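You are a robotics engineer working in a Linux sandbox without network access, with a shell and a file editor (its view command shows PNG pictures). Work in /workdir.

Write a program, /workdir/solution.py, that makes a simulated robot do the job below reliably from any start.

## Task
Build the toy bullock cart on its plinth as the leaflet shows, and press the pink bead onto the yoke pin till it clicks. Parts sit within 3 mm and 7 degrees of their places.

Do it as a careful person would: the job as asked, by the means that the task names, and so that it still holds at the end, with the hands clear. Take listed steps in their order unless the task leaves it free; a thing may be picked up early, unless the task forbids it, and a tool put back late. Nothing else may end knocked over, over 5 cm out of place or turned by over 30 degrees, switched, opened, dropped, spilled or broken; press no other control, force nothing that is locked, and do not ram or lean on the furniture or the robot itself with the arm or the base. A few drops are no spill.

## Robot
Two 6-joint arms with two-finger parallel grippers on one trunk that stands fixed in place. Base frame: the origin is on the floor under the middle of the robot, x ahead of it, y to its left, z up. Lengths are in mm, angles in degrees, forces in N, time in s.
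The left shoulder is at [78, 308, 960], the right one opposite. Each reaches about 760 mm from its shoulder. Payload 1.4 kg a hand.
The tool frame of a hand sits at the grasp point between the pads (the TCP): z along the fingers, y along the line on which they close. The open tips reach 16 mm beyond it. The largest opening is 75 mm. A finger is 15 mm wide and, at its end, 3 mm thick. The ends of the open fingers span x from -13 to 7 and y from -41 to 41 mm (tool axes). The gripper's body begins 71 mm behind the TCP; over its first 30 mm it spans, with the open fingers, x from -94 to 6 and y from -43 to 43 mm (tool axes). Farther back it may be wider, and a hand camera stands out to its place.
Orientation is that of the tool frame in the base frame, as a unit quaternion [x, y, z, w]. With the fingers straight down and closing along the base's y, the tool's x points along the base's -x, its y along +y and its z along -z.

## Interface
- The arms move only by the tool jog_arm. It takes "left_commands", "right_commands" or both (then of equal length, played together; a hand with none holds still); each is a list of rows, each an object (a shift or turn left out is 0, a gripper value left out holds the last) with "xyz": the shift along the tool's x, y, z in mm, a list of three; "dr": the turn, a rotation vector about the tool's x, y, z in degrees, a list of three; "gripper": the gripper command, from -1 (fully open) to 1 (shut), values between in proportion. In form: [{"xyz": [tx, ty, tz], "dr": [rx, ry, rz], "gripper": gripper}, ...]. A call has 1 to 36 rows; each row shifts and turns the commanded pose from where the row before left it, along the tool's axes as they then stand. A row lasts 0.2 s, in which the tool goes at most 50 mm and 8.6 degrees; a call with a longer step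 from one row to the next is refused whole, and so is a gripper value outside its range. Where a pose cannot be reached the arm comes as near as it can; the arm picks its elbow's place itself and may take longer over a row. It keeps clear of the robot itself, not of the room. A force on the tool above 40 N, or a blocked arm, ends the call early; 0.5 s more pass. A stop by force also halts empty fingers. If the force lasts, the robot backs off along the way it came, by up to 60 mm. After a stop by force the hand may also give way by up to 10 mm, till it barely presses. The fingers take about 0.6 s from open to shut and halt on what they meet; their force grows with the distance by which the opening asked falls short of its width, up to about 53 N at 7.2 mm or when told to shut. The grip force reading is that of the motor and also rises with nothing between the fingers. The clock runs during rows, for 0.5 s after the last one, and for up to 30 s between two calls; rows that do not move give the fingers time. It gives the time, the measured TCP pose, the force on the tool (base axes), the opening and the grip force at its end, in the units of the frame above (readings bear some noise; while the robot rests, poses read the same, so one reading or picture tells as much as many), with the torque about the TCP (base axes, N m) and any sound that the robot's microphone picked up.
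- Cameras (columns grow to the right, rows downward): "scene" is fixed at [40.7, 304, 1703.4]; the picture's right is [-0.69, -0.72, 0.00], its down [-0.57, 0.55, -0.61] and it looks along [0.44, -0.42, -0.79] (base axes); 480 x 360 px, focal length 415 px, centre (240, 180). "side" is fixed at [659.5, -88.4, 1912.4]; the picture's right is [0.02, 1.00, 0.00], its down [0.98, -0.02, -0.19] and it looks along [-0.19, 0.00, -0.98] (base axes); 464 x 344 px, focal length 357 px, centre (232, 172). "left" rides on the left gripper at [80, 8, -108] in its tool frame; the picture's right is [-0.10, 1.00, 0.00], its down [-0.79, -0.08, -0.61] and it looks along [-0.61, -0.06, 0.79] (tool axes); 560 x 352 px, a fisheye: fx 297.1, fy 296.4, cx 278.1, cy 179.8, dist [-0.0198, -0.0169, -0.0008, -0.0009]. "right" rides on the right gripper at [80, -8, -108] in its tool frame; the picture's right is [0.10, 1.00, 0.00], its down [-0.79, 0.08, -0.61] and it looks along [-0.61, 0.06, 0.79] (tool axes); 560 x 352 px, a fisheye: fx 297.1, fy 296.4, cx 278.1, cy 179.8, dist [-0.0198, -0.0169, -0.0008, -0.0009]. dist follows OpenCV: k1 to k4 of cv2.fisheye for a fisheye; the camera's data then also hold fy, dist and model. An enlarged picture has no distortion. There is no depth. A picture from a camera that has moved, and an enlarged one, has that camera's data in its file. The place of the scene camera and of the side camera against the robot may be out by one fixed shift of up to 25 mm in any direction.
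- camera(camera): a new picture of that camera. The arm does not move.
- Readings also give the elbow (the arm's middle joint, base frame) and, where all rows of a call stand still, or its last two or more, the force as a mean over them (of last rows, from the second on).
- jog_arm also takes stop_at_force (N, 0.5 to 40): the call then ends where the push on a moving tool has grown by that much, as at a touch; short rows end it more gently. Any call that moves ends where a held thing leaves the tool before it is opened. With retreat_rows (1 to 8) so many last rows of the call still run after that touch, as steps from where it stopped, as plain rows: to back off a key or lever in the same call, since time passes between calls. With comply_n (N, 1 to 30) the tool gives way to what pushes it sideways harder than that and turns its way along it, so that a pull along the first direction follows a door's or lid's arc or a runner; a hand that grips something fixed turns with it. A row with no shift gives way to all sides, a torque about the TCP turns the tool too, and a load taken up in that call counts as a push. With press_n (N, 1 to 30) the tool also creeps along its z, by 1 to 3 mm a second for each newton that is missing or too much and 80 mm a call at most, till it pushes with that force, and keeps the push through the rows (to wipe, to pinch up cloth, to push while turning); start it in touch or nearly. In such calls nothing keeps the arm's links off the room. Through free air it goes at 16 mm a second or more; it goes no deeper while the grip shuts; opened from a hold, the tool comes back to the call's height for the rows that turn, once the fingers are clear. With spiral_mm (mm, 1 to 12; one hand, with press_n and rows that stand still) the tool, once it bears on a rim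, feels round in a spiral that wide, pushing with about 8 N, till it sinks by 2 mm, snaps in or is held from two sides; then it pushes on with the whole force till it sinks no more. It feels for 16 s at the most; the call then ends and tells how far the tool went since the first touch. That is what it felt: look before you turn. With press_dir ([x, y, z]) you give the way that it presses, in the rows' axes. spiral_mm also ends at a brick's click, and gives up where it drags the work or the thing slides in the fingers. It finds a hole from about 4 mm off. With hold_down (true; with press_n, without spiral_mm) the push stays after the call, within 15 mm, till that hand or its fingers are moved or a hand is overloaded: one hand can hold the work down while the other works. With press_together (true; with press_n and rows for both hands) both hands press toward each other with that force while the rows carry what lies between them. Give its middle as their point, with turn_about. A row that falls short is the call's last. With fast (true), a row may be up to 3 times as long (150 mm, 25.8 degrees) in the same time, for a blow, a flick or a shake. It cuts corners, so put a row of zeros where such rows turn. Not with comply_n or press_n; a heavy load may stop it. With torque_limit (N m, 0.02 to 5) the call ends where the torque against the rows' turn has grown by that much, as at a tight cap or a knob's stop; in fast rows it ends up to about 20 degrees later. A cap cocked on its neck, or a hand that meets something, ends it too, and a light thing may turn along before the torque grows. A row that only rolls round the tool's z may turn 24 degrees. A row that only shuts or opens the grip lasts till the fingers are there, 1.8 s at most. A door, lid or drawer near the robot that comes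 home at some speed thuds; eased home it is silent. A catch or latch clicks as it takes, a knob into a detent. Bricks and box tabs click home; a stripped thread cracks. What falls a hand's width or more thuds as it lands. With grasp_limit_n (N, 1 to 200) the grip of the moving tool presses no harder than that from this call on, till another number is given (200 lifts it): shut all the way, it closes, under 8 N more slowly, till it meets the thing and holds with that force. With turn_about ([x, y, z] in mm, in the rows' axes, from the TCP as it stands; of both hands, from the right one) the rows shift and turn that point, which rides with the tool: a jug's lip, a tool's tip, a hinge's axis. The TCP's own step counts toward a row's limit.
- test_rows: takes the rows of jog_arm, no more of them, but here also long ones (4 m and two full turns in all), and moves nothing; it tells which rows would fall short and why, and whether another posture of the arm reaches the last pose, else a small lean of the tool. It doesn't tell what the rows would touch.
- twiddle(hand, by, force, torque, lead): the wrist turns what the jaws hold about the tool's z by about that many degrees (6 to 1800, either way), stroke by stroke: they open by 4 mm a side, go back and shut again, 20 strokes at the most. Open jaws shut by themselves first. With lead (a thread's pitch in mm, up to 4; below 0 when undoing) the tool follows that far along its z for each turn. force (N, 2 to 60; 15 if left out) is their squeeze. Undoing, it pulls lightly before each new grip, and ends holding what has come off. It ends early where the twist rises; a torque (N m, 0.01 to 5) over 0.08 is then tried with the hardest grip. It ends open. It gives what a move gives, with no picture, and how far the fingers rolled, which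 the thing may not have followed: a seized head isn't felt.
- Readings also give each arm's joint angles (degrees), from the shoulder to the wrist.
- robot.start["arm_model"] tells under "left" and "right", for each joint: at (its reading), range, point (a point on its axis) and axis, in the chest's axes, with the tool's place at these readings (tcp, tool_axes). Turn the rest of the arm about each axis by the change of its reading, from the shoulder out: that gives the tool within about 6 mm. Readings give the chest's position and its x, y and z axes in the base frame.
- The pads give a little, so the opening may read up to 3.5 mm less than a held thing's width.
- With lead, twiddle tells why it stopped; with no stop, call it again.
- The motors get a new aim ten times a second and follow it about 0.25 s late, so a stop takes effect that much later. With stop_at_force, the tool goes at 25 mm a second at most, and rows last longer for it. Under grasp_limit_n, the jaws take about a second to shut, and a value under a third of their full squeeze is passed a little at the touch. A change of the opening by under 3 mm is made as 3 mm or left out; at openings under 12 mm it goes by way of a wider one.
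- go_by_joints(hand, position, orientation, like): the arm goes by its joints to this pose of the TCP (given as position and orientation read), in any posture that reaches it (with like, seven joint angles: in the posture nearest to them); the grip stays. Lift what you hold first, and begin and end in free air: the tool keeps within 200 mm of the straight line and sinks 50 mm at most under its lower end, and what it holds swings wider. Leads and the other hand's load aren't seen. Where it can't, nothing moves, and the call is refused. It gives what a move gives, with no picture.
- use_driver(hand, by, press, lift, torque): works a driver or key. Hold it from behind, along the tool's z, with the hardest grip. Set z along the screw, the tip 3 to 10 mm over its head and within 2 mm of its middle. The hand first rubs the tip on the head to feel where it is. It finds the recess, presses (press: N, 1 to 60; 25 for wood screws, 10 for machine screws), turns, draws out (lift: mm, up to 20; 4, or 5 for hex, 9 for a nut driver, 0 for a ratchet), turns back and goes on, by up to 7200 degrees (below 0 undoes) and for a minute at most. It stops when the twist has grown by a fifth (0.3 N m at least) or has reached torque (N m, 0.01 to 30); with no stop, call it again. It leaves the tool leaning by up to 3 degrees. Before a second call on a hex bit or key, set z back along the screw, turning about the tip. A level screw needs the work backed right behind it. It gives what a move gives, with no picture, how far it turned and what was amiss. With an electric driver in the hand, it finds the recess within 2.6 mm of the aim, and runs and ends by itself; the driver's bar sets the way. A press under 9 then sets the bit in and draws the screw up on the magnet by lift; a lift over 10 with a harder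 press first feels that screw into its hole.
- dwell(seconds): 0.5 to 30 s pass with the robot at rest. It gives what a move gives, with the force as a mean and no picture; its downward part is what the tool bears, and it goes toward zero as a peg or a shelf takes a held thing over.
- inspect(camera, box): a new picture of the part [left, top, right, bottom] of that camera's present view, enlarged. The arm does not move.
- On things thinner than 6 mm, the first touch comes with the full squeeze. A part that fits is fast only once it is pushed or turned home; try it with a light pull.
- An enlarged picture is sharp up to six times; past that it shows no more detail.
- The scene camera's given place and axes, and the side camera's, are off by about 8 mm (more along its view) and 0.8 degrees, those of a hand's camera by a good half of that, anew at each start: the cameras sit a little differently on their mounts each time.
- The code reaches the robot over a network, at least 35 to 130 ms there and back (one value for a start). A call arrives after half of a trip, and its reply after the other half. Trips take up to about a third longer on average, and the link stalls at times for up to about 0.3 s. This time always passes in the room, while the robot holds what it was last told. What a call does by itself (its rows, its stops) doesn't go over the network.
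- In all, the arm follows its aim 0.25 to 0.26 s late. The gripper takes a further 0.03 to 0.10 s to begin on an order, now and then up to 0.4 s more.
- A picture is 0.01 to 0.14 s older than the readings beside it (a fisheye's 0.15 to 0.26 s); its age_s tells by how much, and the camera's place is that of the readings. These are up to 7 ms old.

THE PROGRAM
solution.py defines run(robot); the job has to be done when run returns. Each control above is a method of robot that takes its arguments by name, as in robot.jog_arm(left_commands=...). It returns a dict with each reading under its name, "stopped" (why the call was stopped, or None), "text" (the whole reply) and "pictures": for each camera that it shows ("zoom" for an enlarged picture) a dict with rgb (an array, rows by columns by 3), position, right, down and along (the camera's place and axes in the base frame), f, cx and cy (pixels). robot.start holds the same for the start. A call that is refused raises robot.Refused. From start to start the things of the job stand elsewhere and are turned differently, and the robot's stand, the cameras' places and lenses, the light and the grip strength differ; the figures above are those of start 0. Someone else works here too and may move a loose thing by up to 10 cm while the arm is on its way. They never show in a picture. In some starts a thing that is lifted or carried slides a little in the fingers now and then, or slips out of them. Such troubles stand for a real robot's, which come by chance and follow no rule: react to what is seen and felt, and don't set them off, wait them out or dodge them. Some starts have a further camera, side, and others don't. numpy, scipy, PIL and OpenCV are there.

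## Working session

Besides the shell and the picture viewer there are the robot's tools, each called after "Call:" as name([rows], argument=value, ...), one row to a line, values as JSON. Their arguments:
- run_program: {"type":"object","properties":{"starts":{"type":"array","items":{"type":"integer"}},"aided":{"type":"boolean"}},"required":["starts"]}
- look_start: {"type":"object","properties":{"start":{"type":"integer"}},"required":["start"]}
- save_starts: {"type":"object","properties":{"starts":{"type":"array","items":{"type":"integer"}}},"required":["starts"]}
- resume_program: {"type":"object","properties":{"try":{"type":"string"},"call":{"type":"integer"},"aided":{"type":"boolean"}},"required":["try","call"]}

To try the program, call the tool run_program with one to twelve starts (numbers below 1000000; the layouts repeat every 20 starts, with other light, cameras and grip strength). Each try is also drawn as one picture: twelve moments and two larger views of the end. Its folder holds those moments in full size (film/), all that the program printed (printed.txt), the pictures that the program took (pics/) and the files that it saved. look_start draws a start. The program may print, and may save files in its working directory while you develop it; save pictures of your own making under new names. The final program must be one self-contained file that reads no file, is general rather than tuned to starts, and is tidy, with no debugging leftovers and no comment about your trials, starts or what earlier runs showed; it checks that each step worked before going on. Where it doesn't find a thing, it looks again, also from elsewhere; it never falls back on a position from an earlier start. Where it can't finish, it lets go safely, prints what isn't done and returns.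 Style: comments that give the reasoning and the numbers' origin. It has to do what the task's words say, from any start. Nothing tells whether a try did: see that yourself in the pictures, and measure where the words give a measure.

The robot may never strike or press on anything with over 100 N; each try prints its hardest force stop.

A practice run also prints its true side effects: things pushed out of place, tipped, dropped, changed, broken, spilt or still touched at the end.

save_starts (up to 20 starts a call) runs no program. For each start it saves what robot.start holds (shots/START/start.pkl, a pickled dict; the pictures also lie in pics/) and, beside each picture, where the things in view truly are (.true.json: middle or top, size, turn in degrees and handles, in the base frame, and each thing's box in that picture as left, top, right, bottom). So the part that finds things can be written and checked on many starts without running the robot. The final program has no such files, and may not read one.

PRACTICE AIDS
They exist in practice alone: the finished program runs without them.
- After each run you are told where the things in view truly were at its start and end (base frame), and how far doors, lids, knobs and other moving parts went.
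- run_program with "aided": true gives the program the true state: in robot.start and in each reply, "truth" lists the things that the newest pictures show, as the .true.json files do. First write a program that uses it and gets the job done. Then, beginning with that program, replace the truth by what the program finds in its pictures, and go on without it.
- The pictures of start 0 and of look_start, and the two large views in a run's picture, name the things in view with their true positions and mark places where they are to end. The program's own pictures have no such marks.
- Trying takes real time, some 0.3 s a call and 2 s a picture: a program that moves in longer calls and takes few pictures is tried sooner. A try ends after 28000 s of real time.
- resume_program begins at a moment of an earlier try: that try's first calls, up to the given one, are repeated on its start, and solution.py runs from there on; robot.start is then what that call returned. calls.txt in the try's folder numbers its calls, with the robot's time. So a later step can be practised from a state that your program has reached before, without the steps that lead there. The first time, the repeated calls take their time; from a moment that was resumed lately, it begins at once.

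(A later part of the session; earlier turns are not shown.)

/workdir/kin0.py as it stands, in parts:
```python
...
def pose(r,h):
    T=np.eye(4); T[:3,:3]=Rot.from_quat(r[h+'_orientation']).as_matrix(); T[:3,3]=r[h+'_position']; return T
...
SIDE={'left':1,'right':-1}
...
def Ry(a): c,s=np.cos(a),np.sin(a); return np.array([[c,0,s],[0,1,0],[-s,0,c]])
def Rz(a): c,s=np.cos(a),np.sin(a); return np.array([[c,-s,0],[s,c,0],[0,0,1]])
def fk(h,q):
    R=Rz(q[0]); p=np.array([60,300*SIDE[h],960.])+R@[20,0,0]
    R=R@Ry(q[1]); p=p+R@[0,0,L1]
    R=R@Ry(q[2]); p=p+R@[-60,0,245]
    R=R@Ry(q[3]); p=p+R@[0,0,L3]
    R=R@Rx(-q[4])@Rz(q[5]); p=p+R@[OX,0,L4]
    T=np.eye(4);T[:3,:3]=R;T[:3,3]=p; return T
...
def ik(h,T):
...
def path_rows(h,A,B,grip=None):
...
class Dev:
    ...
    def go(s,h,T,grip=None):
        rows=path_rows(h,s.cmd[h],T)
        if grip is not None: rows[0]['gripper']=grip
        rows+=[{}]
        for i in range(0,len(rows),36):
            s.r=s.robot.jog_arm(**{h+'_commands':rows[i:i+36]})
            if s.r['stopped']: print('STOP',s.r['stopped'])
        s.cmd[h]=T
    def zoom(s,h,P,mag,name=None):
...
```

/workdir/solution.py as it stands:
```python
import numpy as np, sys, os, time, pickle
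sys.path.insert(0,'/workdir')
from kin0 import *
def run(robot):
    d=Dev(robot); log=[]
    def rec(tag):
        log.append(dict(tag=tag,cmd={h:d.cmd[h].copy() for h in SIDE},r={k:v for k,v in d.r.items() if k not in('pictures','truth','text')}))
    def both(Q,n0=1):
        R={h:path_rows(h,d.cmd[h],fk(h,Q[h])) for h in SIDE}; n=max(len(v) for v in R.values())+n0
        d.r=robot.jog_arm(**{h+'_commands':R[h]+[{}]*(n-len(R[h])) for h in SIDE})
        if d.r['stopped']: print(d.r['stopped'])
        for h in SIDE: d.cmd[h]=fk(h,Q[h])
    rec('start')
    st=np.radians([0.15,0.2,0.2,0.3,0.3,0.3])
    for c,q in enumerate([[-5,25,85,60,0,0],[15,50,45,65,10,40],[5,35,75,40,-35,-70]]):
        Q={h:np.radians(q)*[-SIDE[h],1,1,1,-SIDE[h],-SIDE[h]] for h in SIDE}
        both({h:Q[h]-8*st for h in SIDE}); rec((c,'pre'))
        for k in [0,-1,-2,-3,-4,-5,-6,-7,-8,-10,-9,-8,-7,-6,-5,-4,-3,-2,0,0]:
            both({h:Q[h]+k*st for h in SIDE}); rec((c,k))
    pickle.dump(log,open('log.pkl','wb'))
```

Call:
run_program(starts=[0,27])

```text
start 0: the program ran to its end; ended at 67 s after 63 calls; force stops 0; side effects: none; picture: runs/005_start0/film.png
truly, at the start (base frame, mm): cart plinth middle [581.0, -77.0, 777.0], turned -90.0 degrees; brass linchpin middle [542.0, 373.0, 755.0], turned 55.0 degrees; cart side rail middle [550.0, -324.0, 768.0], turned -85.0 degrees; cart wheel middle [495.0, 156.0, 785.0], turned -90.0 degrees; cart wheel middle [495.0, 281.0, 785.0], turned -90.0 degrees; brass linchpin middle [416.0, 55.0, 755.0], turned 15.0 degrees; cart side rail middle [595.0, -320.0, 768.0], turned -85.0 degrees; red cart stake middle [446.0, -341.0, 777.0], turned 95.0 degrees; wooden bullock middle [675.0, -431.0, 798.0],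 turned 155.0 degrees; yellow cart stake middle [442.0, -291.0, 777.0], turned 95.0 degrees; red cart stake middle [450.0, -391.0, 777.0], turned 95.0 degrees; red cart stake middle [492.0, -287.0, 777.0], turned 95.0 degrees; cart bed middle [610.0, 218.0, 782.0], turned -90.0 degrees; yellow cart stake middle [500.0, -386.0, 777.0], turned 95.0 degrees; red cart stake middle [496.0, -337.0, 777.0], turned 95.0 degrees; toy milk churn middle [359.0, -366.0, 753.0], turned -55.0 degrees
truly, at the end (base frame, mm): cart plinth middle [581.0, -77.0, 777.0], turned -90.0 degrees; brass linchpin middle [542.0, 373.0, 755.0], turned 55.0 degrees; cart side rail middle [550.0, -324.0, 768.0], turned -85.0 degrees; cart wheel middle [495.0, 156.0, 785.0], turned -90.0 degrees; cart wheel middle [495.0, 281.0, 785.0], turned -90.0 degrees; brass linchpin middle [416.0, 55.0, 755.0], turned 15.0 degrees; cart side rail middle [595.0, -320.0, 768.0], turned -85.0 degrees; red cart stake middle [446.0, -341.0, 777.0], turned 95.0 degrees; wooden bullock middle [675.0, -431.0, 798.0], turned 155.0 degrees; yellow cart stake middle [442.0, -291.0, 777.0], turned 95.0 degrees; red cart stake middle [450.0, -391.0, 777.0], turned 95.0 degrees; red cart stake middle [492.0, -287.0, 777.0], turned 95.0 degrees; cart bed middle [610.0, 218.0, 782.0], turned -90.0 degrees; yellow cart stake middle [500.0, -386.0, 777.0], turned 95.0 degrees; red cart stake middle [496.0, -337.0, 777.0], turned 95.0 degrees; toy milk churn middle [359.0, -366.0, 753.0], turned -55.0 degrees

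start 27: the program ran to its end; ended at 69 s after 63 calls; force stops 0; side effects: none; picture: runs/005_start27/film.png
truly, at the start (base frame, mm): cart plinth middle [521.0, 11.0, 777.0], turned 95.0 degrees; brass linchpin middle [385.0, 380.0, 760.0], turned 90.0 degrees; cart side rail middle [503.0, -230.0, 768.0], turned -91.0 degrees; cart wheel middle [445.0, 256.0, 785.0], turned -90.0 degrees; cart wheel middle [445.0, 381.0, 785.0], turned -90.0 degrees; brass linchpin middle [505.0, 472.0, 755.0], turned -149.0 degrees; cart side rail middle [548.0, -232.0, 768.0], turned -91.0 degrees; red cart stake middle [398.0, -236.0, 777.0], turned 89.0 degrees; wooden bullock middle [465.0, -368.0, 798.0], turned -89.0 degrees; yellow cart stake middle [399.0, -186.0, 777.0], turned 89.0 degrees; red cart stake middle [396.0, -286.0, 777.0], turned 89.0 degrees; red cart stake middle [449.0, -187.0, 777.0], turned 89.0 degrees; cart bed middle [560.0, 318.0, 782.0], turned -90.0 degrees; yellow cart stake middle [446.0, -287.0, 777.0], turned 89.0 degrees; red cart stake middle [448.0, -237.0, 777.0], turned 89.0 degrees; toy milk churn middle [415.0, -341.0, 775.0], turned 89.0 degrees
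truly, at the end (base frame, mm): cart plinth middle [521.0, 11.0, 777.0], turned 95.0 degrees; brass linchpin middle [385.0, 380.0, 760.0], turned 90.0 degrees; cart side rail middle [503.0, -230.0, 768.0], turned -91.0 degrees; cart wheel middle [445.0, 256.0, 785.0], turned -90.0 degrees; cart wheel middle [445.0, 381.0, 785.0], turned -90.0 degrees; brass linchpin middle [505.0, 472.0, 755.0], turned -149.0 degrees; cart side rail middle [548.0, -232.0, 768.0], turned -91.0 degrees; red cart stake middle [398.0, -236.0, 777.0], turned 89.0 degrees; wooden bullock middle [465.0, -368.0, 798.0], turned -89.0 degrees; yellow cart stake middle [399.0, -186.0, 777.0], turned 89.0 degrees; red cart stake middle [396.0, -286.0, 777.0], turned 89.0 degrees; red cart stake middle [449.0, -187.0, 777.0], turned 89.0 degrees; cart bed middle [560.0, 318.0, 782.0], turned -90.0 degrees; yellow cart stake middle [446.0, -287.0, 777.0], turned 89.0 degrees; red cart stake middle [448.0, -237.0, 777.0], turned 89.0 degrees; toy milk churn middle [415.0, -341.0, 775.0], turned 89.0 degrees
```

```bash
cd /workdir; ls runs; ls -l --time-style=full-iso runs/*/solution.py runs/*/log.pkl | tail -5; cat > an1.py <<'EOF'
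import pickle,sys,numpy as np
from kin0 import *
np.set_printoptions(precision=2,suppress=True,linewidth=200)
def jac(h,q):
    T=fk(h,q); J=np.zeros((6,6))
    for j in range(6):
        e=np.zeros(6);e[j]=1e-5; U=fk(h,q+e)
        J[:3,j]=(U[:3,3]-T[:3,3])/1e-5/1000; J[3:,j]=Rot.from_matrix(U[:3,:3]@T[:3,:3].T).as_rotvec()/1e-5
    return J
L=pickle.load(open(sys.argv[1],'rb')); h=sys.argv[2]
for e in L[int(sys.argv[3]):int(sys.argv[4])]:
    r=e['r']; q=ik(h,pose(r,h)); qc=ik(h,e['cmd'][h])
    tau=jac(h,q).T@np.r_[r.get(h+'_mean force',r[h+'_ft_force']),r[h+'_moment']]
    print(e['tag'],'q',np.degrees(q),'c-q',np.degrees(qc-q),'tau',tau)
EOF
python3 an1.py runs/005_start0/log.pkl right 0 43
```

```text
002_start0
003_start0
004_start0
005_start0
005_start27
-rw-r--r-- 1 agent agent  1640 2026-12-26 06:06:38.814266967 +0000 runs/004_start0/solution.py
-rw-r--r-- 1 agent agent 94923 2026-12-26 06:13:50.052218732 +0000 runs/005_start0/log.pkl
-rw-r--r-- 1 agent agent  1052 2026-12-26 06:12:21.561229258 +0000 runs/005_start0/solution.py
-rw-r--r-- 1 agent agent 94923 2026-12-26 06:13:48.314247547 +0000 runs/005_start27/log.pkl
-rw-r--r-- 1 agent agent  1052 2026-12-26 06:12:19.808332393 +0000 runs/005_start27/solution.py
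start q [-41.64   3.21  92.23  84.18  -0.43 -40.95] c-q [0. 0. 0. 0. 0. 0.] tau [-0.06  0.01 -0.11 -0.1  -0.06 -0.01]
(0, 'pre') q [-6.48 22.73 83.84 58.74 -1.7  -3.69] c-q [ 0.28  0.67 -0.44 -1.14 -0.7   1.29] tau [0.28 0.83 2.15 1.59 0.15 0.  ]
(0, 0) q [-5.76 24.27 83.95 59.44 -0.42 -1.08] c-q [0.76 0.73 1.05 0.56 0.42 1.08] tau [-0.11 -0.69 -0.3   0.11 -0.1  -0.06]
(0, -1) q [-5.76 24.52 83.79 59.82 -0.44 -1.08] c-q [ 0.61  0.28  1.01 -0.12  0.14  0.78] tau [-0.36 -0.05  0.84  0.82 -0.16 -0.06]
(0, -2) q [-5.74 24.51 83.77 59.84 -0.56 -1.08] c-q [ 0.44  0.09  0.83 -0.44 -0.04  0.48] tau [-0.16  0.03  0.72  0.66 -0.06 -0.06]
(0, -3) q [-5.74 24.35 84.   59.42 -0.54 -1.07] c-q [ 0.29  0.05  0.4  -0.32 -0.36  0.17] tau [ 0.06 -0.35 -0.55 -0.27  0.06  0.  ]
(0, -4) q [-5.72 24.42 83.86 59.37 -0.77 -1.07] c-q [ 0.12 -0.22  0.34 -0.57 -0.43 -0.13] tau [-0.03 -0.03 -0.38 -0.33  0.01  0.02]
(0, -5) q [-5.75 24.32 83.99 58.96 -1.19 -1.15] c-q [-0.   -0.32  0.01 -0.46 -0.31 -0.35] tau [-0.34  0.03 -0.27 -0.25 -0.09  0.01]
(0, -6) q [-5.97 24.36 83.88 59.03 -1.26 -1.38] c-q [ 0.07 -0.56 -0.08 -0.83 -0.54 -0.42] tau [0.12 0.43 0.58 0.3  0.14 0.06]
(0, -7) q [-5.96 24.33 83.88 58.92 -1.47 -1.52] c-q [-0.09 -0.73 -0.28 -1.02 -0.63 -0.58] tau [0.04 1.03 1.15 0.49 0.11 0.03]
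(0, -8) q [-6.06 24.29 83.6  58.4  -1.71 -1.88] c-q [-0.14 -0.89 -0.2  -0.8  -0.69 -0.52] tau [-0.09  0.5   0.41  0.08  0.02  0.04]
(0, -10) q [-6.05 24.25 83.56 57.71 -2.64 -2.34] c-q [-0.45 -1.25 -0.56 -0.71 -0.36 -0.66] tau [0.22 0.82 0.76 0.25 0.2  0.08]
(0, -9) q [-6.05 24.27 83.54 57.7  -2.64 -2.34] c-q [-0.3  -1.07 -0.34 -0.4  -0.06 -0.36] tau [0.4  0.95 1.16 0.55 0.19 0.07]
(0, -8) q [-6.04 24.38 83.36 57.9  -2.54 -2.31] c-q [-0.16 -0.98  0.04 -0.3   0.14 -0.09] tau [ 0.16 -0.36 -1.14 -0.82  0.06 -0.01]
(0, -7) q [-5.89 24.38 83.42 57.85 -2.45 -2.27] c-q [-0.16 -0.78  0.18  0.05  0.35  0.17] tau [-0.28  0.16  0.16  0.03 -0.13 -0.  ]
(0, -6) q [-5.83 24.29 83.58 57.68 -2.34 -2.2 ] c-q [-0.07 -0.49  0.22  0.52  0.54  0.4 ] tau [ 0.23 -0.26 -1.19 -0.99  0.04 -0.07]
(0, -5) q [-5.8  24.29 84.03 57.71 -2.18 -1.91] c-q [ 0.05 -0.29 -0.03  0.79  0.68  0.41] tau [ 0.19 -0.43 -1.23 -0.9   0.01 -0.06]
(0, -4) q [-5.78 24.28 84.09 57.92 -1.87 -1.73] c-q [ 0.18 -0.08  0.11  0.88  0.67  0.53] tau [-0.14 -0.42 -0.7  -0.44 -0.15 -0.03]
(0, -3) q [-5.7  24.46 83.79 58.78 -1.35 -1.7 ] c-q [ 0.25 -0.06  0.61  0.32  0.45  0.8 ] tau [ 0.03  0.07  0.29  0.22 -0.06 -0.01]
(0, -2) q [-5.48 24.41 84.4  58.69 -1.23 -1.23] c-q [0.18 0.19 0.2  0.71 0.63 0.63] tau [ 0.04 -0.81 -1.08 -0.53 -0.04 -0.04]
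(0, 0) q [-5.21 24.4  84.83 58.8  -0.56 -0.43] c-q [0.21 0.6  0.17 1.2  0.56 0.43] tau [-0.44 -0.55 -0.75 -0.39 -0.23 -0.07]
(0, 0) q [-5.13 24.48 84.73 58.92 -0.7  -0.37] c-q [0.13 0.52 0.27 1.08 0.7  0.37] tau [-0.15 -0.54 -0.7  -0.36 -0.17 -0.09]
(1, 'pre') q [14.12 48.1  42.59 62.45  6.96 36.78] c-q [-0.32  0.3   0.81  0.15  0.64  0.82] tau [ 1.08  1.92  3.03  2.66  0.14 -0.32]
(1, 0) q [15.   50.25 42.5  65.32  9.09 39.5 ] c-q [-0.   -0.25  2.5  -0.32  0.91  0.5 ] tau [ 0.14 -0.25  0.01  0.15  0.02 -0.09]
(1, -1) q [14.88 50.17 42.71 65.46  9.11 39.47] c-q [-0.03 -0.37  2.09 -0.76  0.59  0.23] tau [-0.17 -1.28 -1.23 -0.73  0.01  0.06]
(1, -2) q [14.82 50.03 43.44 65.28  9.07 39.49] c-q [-0.12 -0.43  1.16 -0.88  0.33 -0.09] tau [ 0.11  0.28  0.64  0.66  0.03 -0.1 ]
(1, -3) q [14.69 49.98 43.53 65.11  9.17 39.39] c-q [-0.14 -0.58  0.87 -1.01 -0.07 -0.29] tau [ 0.2  -0.36 -0.47 -0.36  0.1   0.07]
(1, -4) q [14.6  50.08 43.83 64.63  9.15 39.3 ] c-q [-0.2  -0.88  0.37 -0.83 -0.35 -0.5 ] tau [-0.59 -0.26 -0.37 -0.27 -0.09  0.11]
(1, -5) q [14.48 50.12 43.96 63.69  8.93 39.23] c-q [-0.23 -1.12  0.04 -0.19 -0.43 -0.73] tau [-0.54 -1.07 -2.09 -1.95 -0.05  0.29]
(1, -6) q [14.41 49.95 43.11 63.28  8.61 38.68] c-q [-0.31 -1.15  0.69 -0.08 -0.41 -0.48] tau [ 0.26  1.26  1.61  1.25  0.06 -0.1 ]
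(1, -7) q [14.27 49.88 43.14 63.25  8.36 38.49] c-q [-0.32 -1.28  0.46 -0.35 -0.46 -0.59] tau [-0.08  0.35  0.35  0.22  0.03  0.01]
(1, -8) q [14.02 49.96 42.98 63.28  8.18 38.07] c-q [-0.22 -1.56  0.42 -0.68 -0.58 -0.47] tau [ 0.    0.54  0.09 -0.22 -0.01  0.12]
(1, -10) q [13.81 49.82 43.15 63.13  7.57 37.73] c-q [-0.31 -1.82 -0.15 -1.13 -0.57 -0.73] tau [ 0.7   1.12  0.55 -0.01  0.15  0.08]
(1, -9) q [13.85 49.78 43.15 62.78  7.5  37.81] c-q [-0.2  -1.58  0.05 -0.48 -0.2  -0.51] tau [0.35 1.05 0.6  0.09 0.1  0.03]
(1, -8) q [14.06 49.84 43.03 62.85  7.47 37.75] c-q [-0.26 -1.44  0.37 -0.25  0.13 -0.15] tau [-0.32 -0.12 -0.66 -0.8  -0.12  0.05]
(1, -7) q [13.96 49.87 43.01 62.88  7.64 37.83] c-q [-0.01 -1.27  0.59  0.02  0.26  0.07] tau [-0.57 -1.06 -1.97 -1.84 -0.15  0.18]
(1, -6) q [14.06 50.   43.21 63.07  7.62 37.76] c-q [ 0.04 -1.2   0.59  0.13  0.58  0.44] tau [-0.48 -0.98 -1.7  -1.57 -0.1   0.14]
(1, -5) q [14.09 49.89 44.   62.96  8.   37.8 ] c-q [ 0.16 -0.89 -0.    0.54  0.5   0.7 ] tau [-0.37 -1.07 -1.92 -1.79 -0.14  0.08]
(1, -4) q [14.18 49.98 44.02 63.04  7.97 38.33] c-q [ 0.22 -0.78  0.18  0.76  0.83  0.47] tau [-0.55 -0.86 -1.42 -1.27 -0.18  0.09]
(1, -3) q [14.21 49.8  44.44 62.93  8.42 38.44] c-q [ 0.34 -0.4  -0.04  1.17  0.68  0.66] tau [-0.88 -1.37 -2.02 -1.72 -0.26  0.1 ]
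(1, -2) q [14.43 49.72 45.14 63.11  8.47 38.7 ] c-q [ 0.27 -0.12 -0.54  1.29  0.93  0.7 ] tau [ 0.15 -0.48 -0.82 -0.76  0.02  0.05]
(1, 0) q [14.7  50.   44.91 64.53  9.22 39.07] c-q [0.3  0.   0.09 0.47 0.78 0.93] tau [ 0.18  0.19  0.04 -0.09 -0.05 -0.05]
(1, 0) q [14.7  50.   44.91 64.53  9.22 39.07] c-q [0.3  0.   0.09 0.47 0.78 0.93] tau [-0.26 -0.08 -0.08 -0.08 -0.17 -0.12]
```

```bash
cd /workdir; cat > solution.py <<'EOF'
import numpy as np, sys, os, time, pickle
sys.path.insert(0,'/workdir')
from kin0 import *
def run(robot):
    d=Dev(robot); log=[]
    def rec(tag):
        log.append(dict(tag=tag,cmd={h:d.cmd[h].copy() for h in SIDE},r={k:v for k,v in d.r.items() if k not in('pictures','truth','text')}))
    def both(q,n0=0,tiny=0):
        Q={h:np.radians(q)*[-SIDE[h],1,1,1,-SIDE[h],-SIDE[h]] for h in SIDE}
        R={h:path_rows(h,d.cmd[h],fk(h,Q[h])) for h in SIDE}; n=max(len(v) for v in R.values())
        ex=[{}]*n0+[{'xyz':[0,0,0.02*(-1)**i]} for i in range(tiny)]
        d.r=robot.jog_arm(**{h+'_commands':R[h]+[{}]*(n-len(R[h]))+ex for h in SIDE})
        if d.r['stopped']: print(d.r['stopped'])
        for h in SIDE: d.cmd[h]=fk(h,Q[h])
    A=[-5,25,85,60,0,0]; B=[15,45,55,60,10,40]
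    both(A); rec('A')
    both(B); rec('B')
    for i in range(4): d.r=robot.jog_arm(left_commands=[{}],right_commands=[{}]); rec('zero')
    both(A); rec('A')
    both(B); rec('B')
    for i in range(4): d.r=robot.dwell(seconds=0.5); rec('dwell')
    both(A); rec('A')
    both(B); rec('B')
    for i in range(10):
        R=[{'xyz':[0,0,0.02*(-1)**i]}]
        d.r=robot.jog_arm(left_commands=R,right_commands=R); rec('tiny')
    for n in (2,6,14):
        both(A); rec('A')
        both(B,n); rec('B zero %d'%n)
        both(A); rec('A')
        both(B,0,n); rec('B tiny %d'%n)
    pickle.dump(log,open('log.pkl','wb'))
EOF
cat >> an1.py <<'EOF'
EOF
sed -i "s|print(e\['tag'\].*|D=pose(r,h); C=e['cmd'][h]; print('%-10s'%str(e['tag']),r['t'],'err',D[:3,3]-C[:3,3],np.degrees(Rot.from_matrix(D[:3,:3]@C[:3,:3].T).as_rotvec()),'q-c',np.degrees(q-qc),'F',np.array(r[h+'_ft_force']),'tau',tau)|" an1.py
```

```text
(no output)
```

Call:
run_program(starts=[0])

```text
start 0: the program ran to its end; ended at 60 s after 36 calls; force stops 0; side effects: none; picture: runs/006_start0/film.png
truly, at the start (base frame, mm): cart plinth middle [581.0, -77.0, 777.0], turned -90.0 degrees; brass linchpin middle [542.0, 373.0, 755.0], turned 55.0 degrees; cart side rail middle [550.0, -324.0, 768.0], turned -85.0 degrees; cart wheel middle [495.0, 156.0, 785.0], turned -90.0 degrees; cart wheel middle [495.0, 281.0, 785.0], turned -90.0 degrees; brass linchpin middle [416.0, 55.0, 755.0], turned 15.0 degrees; cart side rail middle [595.0, -320.0, 768.0], turned -85.0 degrees; red cart stake middle [446.0, -341.0, 777.0], turned 95.0 degrees; wooden bullock middle [675.0, -431.0, 798.0], turned 155.0 degrees; yellow cart stake middle [442.0, -291.0, 777.0], turned 95.0 degrees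; red cart stake middle [450.0, -391.0, 777.0], turned 95.0 degrees; red cart stake middle [492.0, -287.0, 777.0], turned 95.0 degrees; cart bed middle [610.0, 218.0, 782.0], turned -90.0 degrees; yellow cart stake middle [500.0, -386.0, 777.0], turned 95.0 degrees; red cart stake middle [496.0, -337.0, 777.0], turned 95.0 degrees; toy milk churn middle [359.0, -366.0, 753.0], turned -55.0 degrees
truly, at the end (base frame, mm): cart plinth middle [581.0, -77.0, 777.0], turned -90.0 degrees; brass linchpin middle [542.0, 373.0, 755.0], turned 55.0 degrees; cart side rail middle [550.0, -324.0, 768.0], turned -85.0 degrees; cart wheel middle [495.0, 156.0, 785.0], turned -90.0 degrees; cart wheel middle [495.0, 281.0, 785.0], turned -90.0 degrees; brass linchpin middle [416.0, 55.0, 755.0], turned 15.0 degrees; cart side rail middle [595.0, -320.0, 768.0], turned -85.0 degrees; red cart stake middle [446.0, -341.0, 777.0], turned 95.0 degrees; wooden bullock middle [675.0, -431.0, 798.0], turned 155.0 degrees; yellow cart stake middle [442.0, -291.0, 777.0], turned 95.0 degrees; red cart stake middle [450.0, -391.0, 777.0], turned 95.0 degrees; red cart stake middle [492.0, -287.0, 777.0], turned 95.0 degrees; cart bed middle [610.0, 218.0, 782.0], turned -90.0 degrees; yellow cart stake middle [500.0, -386.0, 777.0], turned 95.0 degrees; red cart stake middle [496.0, -337.0, 777.0], turned 95.0 degrees; toy milk churn middle [359.0, -366.0, 753.0], turned -55.0 degrees
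```

```bash
cd /workdir; python3 an1.py runs/006_start0/log.pkl right 0 43
```

```text
A          2.2 err [-8.06 -1.92  1.84] [-0.13  1.17  1.76] q-c [-0.21 -0.71  0.62  1.25  0.1  -1.99] F [-5.3  1.9 -1.5] tau [0.57 0.73 1.88 1.35 0.16 0.01]
B          4.2 err [-1.21 -0.05  5.23] [-0.96 -0.69  0.91] q-c [ 0.36 -0.44 -0.6   0.78 -0.85 -0.91] F [-9. -2. -2.] tau [ 0.76  1.12  2.48  2.17  0.09 -0.3 ]
zero       5.0 err [-0.91  0.45  5.53] [-0.78 -0.66  0.46] q-c [ 0.37 -0.5  -0.52  0.66 -0.84 -0.41] F [-8.6 -2.4 -2.3] tau [ 0.67  1.27  2.62  2.25  0.05 -0.33]
zero       5.8 err [-1.01  1.05  5.63] [-0.77 -0.64  0.35] q-c [ 0.44 -0.5  -0.53  0.66 -0.88 -0.23] F [-5.8 -2.  -0.7] tau [ 0.53  0.91  2.1   1.89  0.07 -0.22]
zero       6.5 err [-0.81  0.65  5.63] [-0.77 -0.64  0.35] q-c [ 0.39 -0.47 -0.59  0.69 -0.87 -0.28] F [-4.8 -1.1 -1.1] tau [ 0.41  0.61  1.38  1.23  0.04 -0.19]
zero       7.3 err [-0.81  0.65  5.63] [-0.77 -0.64  0.35] q-c [ 0.39 -0.47 -0.59  0.69 -0.87 -0.28] F [-5.2  0.2 -0.7] tau [ 0.36  0.65  1.39  1.21 -0.02 -0.17]
A          9.2 err [ 5.34  5.98 -4.86] [ 1.17  0.41 -1.57] q-c [ 0.38  1.71 -1.37  0.15  0.78  2.11] F [ 5.8 -0.3  0.1] tau [-0.03 -0.29 -1.65 -1.45  0.07  0.09]
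B          11.4 err [ 2.89 -5.05  9.83] [-0.7  -1.62  1.14] q-c [-0.36 -0.6  -1.2   0.72 -0.5  -1.82] F [-9.5 -2.3 -2.4] tau [ 0.65  1.22  2.62  2.26  0.01 -0.34]
dwell      12.4 err [ 2.69 -4.45 10.23] [-0.31 -1.31  0.3 ] q-c [-0.39 -0.68 -1.08  0.71 -0.35 -0.89] F [-7.6 -1.8 -2.2] tau [ 0.65  0.99  2.14  1.87  0.08 -0.25]
dwell      13.5 err [ 2.69 -4.45 10.23] [-0.31 -1.31  0.3 ] q-c [-0.39 -0.68 -1.08  0.71 -0.35 -0.89] F [-8.2 -1.6 -2. ] tau [ 0.55  0.9   2.02  1.77  0.02 -0.24]
dwell      14.5 err [ 2.79 -4.45 10.33] [-0.31 -1.31  0.3 ] q-c [-0.4  -0.64 -1.16  0.76 -0.35 -0.89] F [-7.1 -1.5 -1.5] tau [ 0.63  0.87  2.08  1.87  0.05 -0.27]
dwell      15.6 err [ 2.79 -4.45 10.33] [-0.31 -1.31  0.3 ] q-c [-0.4  -0.64 -1.16  0.76 -0.35 -0.89] F [-7.9 -1.2 -1.6] tau [ 0.51  1.06  2.04  1.69 -0.02 -0.29]
A          17.8 err [ 0.24  3.48 -8.16] [ 0.8   1.47 -0.8 ] q-c [ 0.18  1.69 -0.57  0.4   0.51  1.08] F [5.9 0.7 0.9] tau [ 0.38 -0.5  -1.76 -1.35  0.21  0.12]
B          19.8 err [-0.51 -2.95  2.53] [-1.21 -0.98  1.54] q-c [ 0.08 -0.56  0.18  0.06 -0.84 -1.89] F [-8.9 -2.1 -1.4] tau [ 0.67  0.9   2.37  2.18  0.09 -0.29]
tiny       20.6 err [ 0.59 -0.45  4.63] [-0.62 -0.94  0.56] q-c [ 0.18 -0.5  -0.24  0.1  -0.66 -0.65] F [-5.5 -1.1 -0.9] tau [ 0.48  0.85  1.86  1.63  0.05 -0.23]
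tiny       21.3 err [ 0.59 -0.45  4.63] [-0.62 -0.94  0.56] q-c [ 0.18 -0.5  -0.24  0.1  -0.66 -0.65] F [-4.2 -1.5 -0.8] tau [ 0.29  0.44  1.22  1.15 -0.04 -0.16]
tiny       22.1 err [ 0.59 -0.45  4.63] [-0.62 -0.94  0.56] q-c [ 0.18 -0.5  -0.24  0.1  -0.66 -0.65] F [-5.5 -1.2 -1.8] tau [ 0.44  0.55  1.32  1.19  0.02 -0.13]
tiny       22.8 err [ 0.69 -0.45  4.63] [-0.62 -0.94  0.56] q-c [ 0.18 -0.47 -0.29  0.12 -0.66 -0.66] F [-5.   0.1 -0.6] tau [ 0.45  0.5   1.27  1.18  0.03 -0.14]
tiny       23.6 err [ 0.69 -0.45  4.63] [-0.62 -0.94  0.56] q-c [ 0.18 -0.47 -0.29  0.12 -0.66 -0.66] F [-4.3 -1.1 -1.2] tau [ 0.34  0.46  1.3   1.23 -0.   -0.2 ]
tiny       24.4 err [ 0.69 -0.45  4.63] [-0.62 -0.94  0.56] q-c [ 0.18 -0.47 -0.29  0.12 -0.66 -0.66] F [-4.8 -1.3 -1. ] tau [ 0.48  0.47  1.19  1.08  0.05 -0.22]
tiny       25.1 err [ 0.69 -0.45  4.53] [-0.62 -0.94  0.56] q-c [ 0.18 -0.47 -0.26  0.1  -0.66 -0.66] F [-5.4 -1.6 -0.7] tau [ 0.47  0.6   1.34  1.2   0.04 -0.18]
tiny       25.9 err [ 0.79 -0.45  4.53] [-0.62 -0.94  0.56] q-c [ 0.18 -0.44 -0.32  0.12 -0.66 -0.66] F [-4.7 -0.5 -1.1] tau [ 0.49  0.46  1.21  1.1   0.01 -0.18]
tiny       26.6 err [ 0.79 -0.45  4.53] [-0.62 -0.94  0.56] q-c [ 0.18 -0.44 -0.32  0.12 -0.66 -0.66] F [-3.7 -1.3 -0.6] tau [ 0.27  0.56  1.3   1.16 -0.04 -0.17]
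tiny       27.4 err [ 0.79 -0.45  4.53] [-0.62 -0.94  0.56] q-c [ 0.18 -0.44 -0.32  0.12 -0.66 -0.66] F [-4.9 -1.4 -0.6] tau [ 0.49  0.55  1.25  1.11  0.03 -0.16]
A          29.4 err [-0.86  4.88 -6.66] [ 0.86  1.   -1.72] q-c [ 0.29  0.92  0.22 -0.07  0.43  2.11] F [ 5.9 -0.1  1. ] tau [ 0.11 -0.59 -1.87 -1.43  0.17  0.06]
B zero 2   31.8 err [1.19 0.85 5.23] [-0.57 -1.2   0.65] q-c [ 0.32 -0.51 -0.3  -0.09 -0.69 -0.62] F [-9.1 -2.7 -3. ] tau [ 0.51  1.2   2.35  1.96  0.01 -0.28]
A          33.7 err [ 3.54  1.68 -3.96] [ 0.95  0.42 -1.71] q-c [-0.17  1.35 -1.05  0.19  0.64  1.67] F [ 5.5 -0.9  1. ] tau [-0.2  -0.59 -1.79 -1.38  0.01  0.03]
B tiny 2   36.1 err [-6.91 -2.65  2.23] [-0.84 -0.29  0.52] q-c [ 0.18 -2.17  3.04 -0.83 -0.72 -0.63] F [-8.3 -2.  -3.3] tau [ 0.81  1.06  2.25  1.9   0.07 -0.27]
A          38.1 err [ 0.94  0.58 -5.96] [ 0.92  0.42 -1.37] q-c [-0.34  0.84  0.15 -0.5   0.69  1.16] F [ 6.1 -1.1  2. ] tau [-0.27 -0.96 -2.2  -1.51 -0.03  0.04]
B zero 6   41.3 err [-3.01 -5.35  2.73] [-0.59 -0.33  0.41] q-c [-0.32 -1.34  1.57 -0.24 -0.36 -0.93] F [-8.8 -1.9 -2.7] tau [ 0.68  1.26  2.45  2.02  0.06 -0.31]
A          43.3 err [ 5.84  1.48 -3.16] [ 0.95  0.31 -1.71] q-c [-0.17  1.75 -1.82  0.45  0.64  1.67] F [5.5 0.4 0.6] tau [ 0.27 -0.46 -1.67 -1.37  0.22  0.12]
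B tiny 6   46.5 err [-3.81 -2.85  3.83] [-0.83 -0.27  0.41] q-c [ 0.06 -1.22  1.06  0.22 -0.7  -0.63] F [-4.2 -1.1 -1. ] tau [ 0.47  0.87  1.81  1.57  0.01 -0.21]
A          48.5 err [ 0.74  4.88 -7.56] [ 0.94  1.23 -1.14] q-c [ 0.31  1.54 -0.49  0.25  0.58  1.56] F [ 4.9 -0.4  1.1] tau [-0.06 -0.55 -1.58 -1.15  0.04  0.06]
B zero 14  53.3 err [ 5.19 -1.35  3.93] [-0.46 -1.35  0.62] q-c [-0.08  0.33 -1.43  0.08 -0.5  -0.95] F [-3.9 -1.3 -0.3] tau [ 0.43  0.43  1.08  0.99  0.06 -0.16]
A          55.4 err [ 2.64 -0.82 -4.26] [ 0.93  0.65 -1.37] q-c [-0.51  1.43 -1.1   0.39  0.71  0.99] F [ 5.9 -1.1  0.9] tau [-0.29 -0.54 -1.85 -1.45 -0.04  0.06]
B tiny 14  60.1 err [-2.81 -6.25  4.83] [-0.62 -0.33  0.55] q-c [-0.43 -1.25  0.92  0.36 -0.31 -1.17] F [-6.8 -0.7 -1.8] tau [ 0.48  0.97  2.05  1.77  0.01 -0.21]
```

```bash
cd /workdir; cat > solution.py <<'EOF'
import numpy as np, sys, os, time, pickle
sys.path.insert(0,'/workdir')
from kin0 import *
def run(robot):
    d=Dev(robot); log=[]
    def rec(tag):
        log.append(dict(tag=tag,cmd={h:d.cmd[h].copy() for h in SIDE},r={k:v for k,v in d.r.items() if k not in('pictures','truth','text')}))
    def both(q,n0=0,tiny=0):
        Q={h:np.radians(q)*[-SIDE[h],1,1,1,-SIDE[h],-SIDE[h]] for h in SIDE}
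        R={h:path_rows(h,d.cmd[h],fk(h,Q[h])) for h in SIDE}; n=max(len(v) for v in R.values())
        d.r=robot.jog_arm(**{h+'_commands':R[h]+[{}]*(n-len(R[h])+2) for h in SIDE})
        for h in SIDE: d.cmd[h]=fk(h,Q[h])
    def step(v,n=1,**k):
        R=[{'xyz':list(map(float,v))}]*n
        d.r=robot.jog_arm(left_commands=R,right_commands=R,**k)
        if d.r['stopped']: print(d.r['stopped'])
        for h in SIDE: d.cmd[h][:3,3]+=d.cmd[h][:3,:3]@np.array(v)*n
    both([0,42,58,72,0,0]); rec('B')
    if robot.start['right_position'][0]<229.5 and robot.start['right_position'][0]>228.5:
        for rep in range(2):
            for i in range(20): step([0,0,1]); rec('dn1')
            for i in range(20): step([0,0,-1]); rec('up1')
    else:
        for n in (1,4,20):
            for rep in range(7):
                step([0,0,20/n],n); rec('dn %d'%n)
                step([0,0,-20/n],n); rec('up %d'%n)
        for rep in range(6):
            step([0,0,5],4,stop_at_force=30); rec('dn sf')
            step([0,0,-5],4); rec('up')
    pickle.dump(log,open('log.pkl','wb'))
EOF
```

```text
(no output)
```

Call:
run_program(starts=[0,1])

```text
start 0: the program ran to its end; ended at 64 s after 81 calls; force stops 0; side effects: none; picture: runs/007_start0/film.png
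truly, at the start (base frame, mm): cart plinth middle [581.0, -77.0, 777.0], turned -90.0 degrees; brass linchpin middle [542.0, 373.0, 755.0], turned 55.0 degrees; cart side rail middle [550.0, -324.0, 768.0], turned -85.0 degrees; cart wheel middle [495.0, 156.0, 785.0], turned -90.0 degrees; cart wheel middle [495.0, 281.0, 785.0], turned -90.0 degrees; brass linchpin middle [416.0, 55.0, 755.0], turned 15.0 degrees; cart side rail middle [595.0, -320.0, 768.0], turned -85.0 degrees; red cart stake middle [446.0, -341.0, 777.0], turned 95.0 degrees; wooden bullock middle [675.0, -431.0, 798.0], turned 155.0 degrees; yellow cart stake middle [442.0, -291.0, 777.0], turned 95.0 degrees; red cart stake middle [450.0, -391.0, 777.0], turned 95.0 degrees; red cart stake middle [492.0, -287.0, 777.0], turned 95.0 degrees; cart bed middle [610.0, 218.0, 782.0], turned -90.0 degrees; yellow cart stake middle [500.0, -386.0, 777.0], turned 95.0 degrees; red cart stake middle [496.0, -337.0, 777.0], turned 95.0 degrees; toy milk churn middle [359.0, -366.0, 753.0], turned -55.0 degrees
truly, at the end (base frame, mm): cart plinth middle [581.0, -77.0, 777.0], turned -90.0 degrees; brass linchpin middle [542.0, 373.0, 755.0], turned 55.0 degrees; cart side rail middle [550.0, -324.0, 768.0], turned -85.0 degrees; cart wheel middle [495.0, 156.0, 785.0], turned -90.0 degrees; cart wheel middle [495.0, 281.0, 785.0], turned -90.0 degrees; brass linchpin middle [416.0, 55.0, 755.0], turned 15.0 degrees; cart side rail middle [595.0, -320.0, 768.0], turned -85.0 degrees; red cart stake middle [446.0, -341.0, 777.0], turned 95.0 degrees; wooden bullock middle [675.0, -431.0, 798.0], turned 155.0 degrees; yellow cart stake middle [442.0, -291.0, 777.0], turned 95.0 degrees; red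 cart stake middle [450.0, -391.0, 777.0], turned 95.0 degrees; red cart stake middle [492.0, -287.0, 777.0], turned 95.0 degrees; cart bed middle [610.0, 218.0, 782.0], turned -90.0 degrees; yellow cart stake middle [500.0, -386.0, 777.0], turned 95.0 degrees; red cart stake middle [496.0, -337.0, 777.0], turned 95.0 degrees; toy milk churn middle [359.0, -366.0, 753.0], turned -55.0 degrees

start 1: the program ran to its end; ended at 112 s after 55 calls; force stops 0; side effects: none; picture: runs/007_start1/film.png
truly, at the start (base frame, mm): cart plinth middle [547.0, -51.0, 777.0], turned -168.0 degrees; brass linchpin middle [442.0, 191.0, 761.0], turned -15.0 degrees; cart side rail middle [550.0, -269.0, 768.0], turned -85.0 degrees; cart wheel middle [492.0, 226.0, 785.0], turned -86.0 degrees; cart wheel middle [484.0, 350.0, 785.0], turned -86.0 degrees; brass linchpin middle [537.0, 113.0, 755.0], turned -44.0 degrees; cart side rail middle [594.0, -266.0, 768.0], turned -85.0 degrees; red cart stake middle [446.0, -286.0, 777.0], turned 95.0 degrees; wooden bullock middle [702.0, -401.0, 798.0], turned -39.0 degrees; yellow cart stake middle [442.0, -236.0, 777.0], turned 95.0 degrees; red cart stake middle [450.0, -336.0, 777.0], turned 95.0 degrees; red cart stake middle [491.0, -232.0, 777.0], turned 95.0 degrees; cart bed middle [603.0, 295.0, 782.0], turned -86.0 degrees; yellow cart stake middle [500.0, -332.0, 777.0], turned 95.0 degrees; red cart stake middle [495.0, -282.0, 777.0], turned 95.0 degrees; toy milk churn middle [349.0, -358.0, 752.0], turned 55.0 degrees
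truly, at the end (base frame, mm): cart plinth middle [547.0, -51.0, 777.0], turned -168.0 degrees; brass linchpin middle [448.0, 192.0, 760.0], turned -12.0 degrees; cart side rail middle [550.0, -269.0, 768.0], turned -85.0 degrees; cart wheel middle [492.0, 226.0, 785.0], turned -86.0 degrees; cart wheel middle [484.0, 351.0, 785.0], turned -86.0 degrees; brass linchpin middle [537.0, 113.0, 755.0], turned -44.0 degrees; cart side rail middle [594.0, -266.0, 768.0], turned -85.0 degrees; red cart stake middle [446.0, -286.0, 777.0], turned 95.0 degrees; wooden bullock middle [702.0, -401.0, 798.0], turned -39.0 degrees; yellow cart stake middle [442.0, -236.0, 777.0], turned 95.0 degrees; red cart stake middle [450.0, -336.0, 777.0], turned 95.0 degrees; red cart stake middle [491.0, -232.0, 777.0], turned 95.0 degrees; cart bed middle [603.0, 296.0, 782.0], turned -86.0 degrees; yellow cart stake middle [500.0, -332.0, 777.0], turned 95.0 degrees; red cart stake middle [495.0, -282.0, 777.0], turned 95.0 degrees; toy milk churn middle [349.0, -358.0, 752.0], turned 55.0 degrees
```

```bash
cd /workdir; python3 - <<'EOF'
import pickle,numpy as np
from kin0 import *
np.set_printoptions(precision=1,suppress=True,linewidth=200,floatmode='fixed')
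import PIL.Image as I, PIL.ImageDraw as ID
def ser(f,h):
    L=pickle.load(open(f,'rb')); out=[]
    for e in L:
        D=pose(e['r'],h);C=e['cmd'][h]
        out.append((e['tag'],(D[:3,3]-C[:3,3])@C[:3,:3],np.array(e['r'][h+'_ft_force'])@C[:3,:3]))
    return out
S=ser('runs/007_start0/log.pkl','right')
for k in range(3):
    print('xyz'[k],np.array([s[1][k] for s in S[1:41]])); print(' ',np.array([s[1][k] for s in S[41:]]))
for k in range(3): print('F','xyz'[k],np.array([s[2][k] for s in S[1:41]]))
for h in SIDE:
  S=ser('runs/007_start1/log.pkl',h)
  for tag in ['dn 1','up 1','dn 4','up 4','dn 20','up 20','dn sf','up']:
    E=np.array([s[1] for s in S if s[0]==tag]); F=np.array([s[2] for s in S if s[0]==tag]); print(h,tag,E.mean(0),E.std(0),'F',F.mean(0),F.std(0),'x',E[:,0],'y',E[:,1])
EOF
```

```text
x [ 2.8  2.1  2.0  0.8 -1.0 -1.7 -1.8 -2.0 -3.0 -3.5 -2.8 -1.9 -2.9 -2.0 -1.4 -2.2 -2.3 -2.0 -2.6 -2.5 -2.5 -2.4 -2.4 -2.4 -2.4 -2.3 -1.8 -1.5 -1.0 -0.5  0.2  0.6  0.8  0.0 -0.0  0.0  0.2  0.7  1.3
  0.9]
  [ 1.0  0.9  0.9  1.0  0.8  0.7 -0.4 -0.8 -1.2 -1.5 -1.9 -0.5 -1.3 -1.3 -2.3 -2.4 -1.5 -2.0 -2.9 -2.9 -2.9 -2.9 -2.5 -2.4 -2.4 -2.6 -2.5 -1.3 -0.1  0.2  0.6  1.5  1.1  0.9  1.7  0.2  0.6  0.9  0.5
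  0.8]
y [-1.6 -1.1 -1.1 -0.2 -0.5 -0.3 -0.7 -0.3 -0.2  0.3  0.1  0.1 -0.3  0.0 -0.1 -0.6 -0.6 -0.2  0.2  0.1  0.0  0.0  0.0  0.0 -0.4 -0.4 -0.4 -0.1  0.3 -0.1 -0.1  0.4  0.2  0.1 -0.4 -0.3 -0.3 -0.1 -0.4
 -0.2]
  [ 0.3 -0.2 -0.4 -0.6 -1.0 -0.7 -0.4 -0.4 -0.3 -0.2 -0.2  0.0 -0.6 -0.6 -0.3  0.3  0.2  0.3  0.6  0.2  0.1  0.1  0.0  0.0 -0.4 -0.6 -0.4 -0.7  0.0 -0.2 -0.2 -0.3 -0.1 -0.4 -0.5 -0.2 -0.5 -0.7 -0.4
 -0.2]
z [ -4.3  -5.2  -6.2  -6.7  -7.3  -8.1  -8.6  -9.3  -9.9 -10.4  -9.4  -8.6  -9.2  -8.4  -7.2  -8.2  -9.1  -8.5  -9.1 -10.0  -9.0  -7.9  -6.9  -5.9  -4.9  -3.9  -2.7  -2.8  -2.0  -1.7  -1.4  -1.2  -0.8
  -1.1  -1.1  -0.2   0.8   1.6   1.8   1.6]
  [ 0.5 -0.5 -1.5 -2.4 -3.3 -4.2 -5.1 -6.0 -6.8 -7.6 -8.4 -6.7 -7.5 -8.5 -9.1 -9.4 -7.7 -8.5 -9.0 -9.7 -8.6 -7.6 -6.9 -5.8 -4.9 -3.6 -2.6 -1.9 -1.1 -0.5  0.4  1.2  1.4  1.1  1.7  0.8  1.6  2.0  1.9
  2.8]
F x [ 5.1  4.7  4.7  1.3 -0.0 -1.1 -1.1 -0.3 -2.4 -1.6 -0.1 -1.4  0.7 -2.0 -0.8 -1.8 -1.0 -1.2 -1.1 -0.9  1.4  1.4  1.7  3.0  3.6  2.6  6.9  7.8  5.2  7.9  5.3  6.8  7.1  7.0  6.9  3.9  3.5  6.7  5.5
  6.2]
F y [ 0.0 -0.4 -0.1  0.5  0.6  0.0 -0.9  0.7  0.8  0.3 -0.9 -0.1  0.1  0.4  0.2 -0.1 -0.4  0.4 -0.2  1.1 -0.3 -0.1 -0.7 -0.6 -0.5 -0.3  0.6 -0.5  0.8 -0.7  0.1  0.4 -0.1 -0.2 -0.3 -0.7 -0.3 -0.5 -0.3
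 -0.7]
F z [ 0.3  0.2  0.4 -0.1 -0.3 -1.2 -2.0 -1.2 -1.4 -2.0 -2.0 -2.4 -1.9 -1.5 -1.9 -1.7 -1.4 -2.2 -2.2 -2.0 -1.6 -0.7 -0.7 -0.8 -0.4  0.5  1.1  0.9  0.9  0.3  2.0  1.9  2.5  1.0  1.9  0.6  1.3  1.9  1.6
  1.1]
left dn 1 [ -0.5  -0.3 -11.1] [1.6 0.8 1.3] F [ 0.2  0.3 -1.7] [0.8 0.6 0.7] x [ 0.3  1.2  2.1 -1.4 -0.9 -2.5 -1.9] y [ 0.1  1.0  0.2  0.1 -1.2 -1.2 -1.2]
left up 1 [-1.3 -0.5  1.4] [1.1 0.6 1.7] F [5.6 0.3 1.1] [0.5 0.4 0.4] x [-2.0 -2.3  0.4 -1.2 -2.6 -1.8  0.1] y [ 0.3  0.5 -0.3 -0.7 -0.9 -1.2 -1.1]
left dn 4 [-1.9 -0.2 -9.1] [0.8 0.1 1.2] F [-1.1 -0.1 -1.7] [0.4 0.5 0.5] x [-2.6 -1.9 -0.5 -3.1 -1.6 -2.5 -1.4] y [-0.2 -0.3 -0.1 -0.3 -0.1 -0.1 -0.2]
left up 4 [0.6 0.0 3.3] [1.0 0.3 1.5] F [ 5.1 -0.3  1.6] [0.6 0.5 0.4] x [ 0.1  1.0 -0.1 -0.4  1.3 -0.2  2.5] y [-0.2 -0.2 -0.2 -0.4  0.5  0.5  0.2]
left dn 20 [-2.0 -0.1 -7.6] [0.5 0.3 0.5] F [-1.6 -0.1 -1.2] [0.2 0.3 0.4] x [-2.0 -2.1 -1.3 -2.9 -2.1 -1.6 -2.4] y [-0.1  0.0  0.0 -0.6 -0.1  0.5 -0.2]
left up 20 [1.4 0.2 4.1] [0.6 0.2 1.3] F [ 4.6 -0.1  1.5] [1.2 0.4 0.5] x [2.3 0.8 0.4 1.2 1.3 1.5 1.9] y [ 0.3  0.3  0.3 -0.2  0.5  0.2  0.2]
left dn sf [-1.2  0.2 -7.3] [0.9 0.2 1.1] F [-1.6  0.3 -1.8] [0.5 0.5 0.5] x [-0.6 -1.2 -0.0 -2.9 -1.6 -0.9] y [ 0.3  0.4  0.5  0.3 -0.1  0.1]
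left up [0.2 0.3 3.5] [1.5 0.2 1.5] F [ 4.9 -0.3  1.6] [0.7 0.2 0.6] x [ 0.9  1.5  0.2 -2.5  1.9 -0.5] y [0.4 0.8 0.3 0.0 0.4 0.2]
right dn 1 [-0.3  1.5 -9.4] [1.8 0.2 2.5] F [-0.2 -0.0 -1.5] [0.6 0.4 0.5] x [-1.6 -2.9 -1.8  0.3 -0.1  2.6  1.3] y [1.8 1.2 1.6 1.4 1.4 1.6 1.7]
right up 1 [-1.3  1.7  3.3] [1.4 0.4 2.1] F [4.5 0.2 1.2] [1.0 0.5 0.4] x [-4.1 -1.0 -1.7 -1.8 -0.9 -0.4  0.9] y [1.3 2.3 1.9 1.5 1.3 2.1 1.5]
right dn 4 [-0.9  1.2 -8.0] [0.8 0.3 1.2] F [-1.6 -0.0 -1.8] [0.7 0.4 0.6] x [-1.7 -2.0 -0.2 -0.1  0.1 -1.5 -0.8] y [1.3 1.1 1.6 1.2 1.4 0.6 1.0]
right up 4 [0.8 1.4 3.3] [0.9 0.2 1.5] F [4.5 0.3 1.5] [0.8 0.5 0.5] x [ 0.9  0.1  0.6 -0.3  0.2  2.5  1.8] y [1.7 1.6 1.4 0.9 1.3 1.2 1.5]
right dn 20 [-1.5  1.2 -7.5] [0.7 0.3 1.3] F [-1.7 -0.1 -1.7] [0.8 0.5 0.7] x [-1.4 -1.7 -0.9 -0.6 -3.1 -1.7 -1.1] y [1.6 1.1 0.8 1.1 1.0 1.7 1.3]
right up 20 [0.9 1.3 3.0] [0.9 0.2 1.5] F [ 4.5 -0.1  1.4] [1.1 0.3 0.6] x [ 0.7 -0.6  0.8  0.9  1.8  2.4  0.6] y [1.0 1.4 1.2 1.2 1.5 1.4 1.2]
right dn sf [-0.7  1.1 -6.8] [0.6 0.3 0.9] F [-2.3 -0.1 -1.5] [0.7 0.4 0.5] x [-0.1 -0.3 -0.2 -1.0 -2.0 -0.5] y [1.5 1.4 1.0 1.2 0.6 0.9]
right up [1.6 1.4 5.7] [1.1 0.2 2.0] F [ 5.2 -0.0  1.5] [1.1 0.5 0.5] x [2.5 2.5 0.0 0.1 1.7 2.7] y [1.2 1.3 1.2 1.9 1.5 1.5]
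```

```bash
cd /workdir
cat > solution.py <<'EOF'
import numpy as np, sys, os, time, pickle
sys.path.insert(0,'/workdir')
from kin0 import *
def tool(P,az,tilt):
    T=np.eye(4); T[:3,:3]=Rz(np.radians(az))@Ry(np.radians(180-tilt)); T[:3,3]=P; return T
def run(robot):
    d=Dev(robot); h='right'
    pl=[t for t in robot.start['truth'] if t['name']=='cart plinth'][0]
    a=np.radians(pl['yaw']); P=np.array(pl['centre'])+[-19*np.cos(a),-19*np.sin(a),0]; P[2]=795
    def say(t): print(t,d.r[h+'_position'],d.r[h+'_ft_force'],d.r[h+'_grip_width'],d.r[h+'_finger_force'])
    d.go(h,tool(P+[0,0,90],50,0)); say('above'); d.zoom(h,P,2,'a')
    d.go(h,tool(P+[0,0,40],50,0)); d.go(h,tool(P,50,0)); say('at'); d.zoom(h,P,2,'b')
    d.r=robot.jog_arm(right_commands=[{'gripper':1}]); say('shut'); d.zoom(h,P,2,'c')
    d.go(h,tool(P+[0,0,30],50,0)); say('up'); d.zoom(h,P,2,'d')
    d.r=robot.dwell(seconds=1); say('dwell')
    Q=P+[-60,0,0]
    d.go(h,tool(Q+[0,0,30],-10,0)); say('turned')
    d.go(h,tool(Q+[0,0,-3],-10,0)); say('down')
    d.r=robot.jog_arm(right_commands=[{'gripper':-1}])
    d.go(h,tool(Q+[0,0,40],-10,0));d.go(h,tool(Q+[0,0,100],-10,0))
EOF
```

```text
(no output)
```

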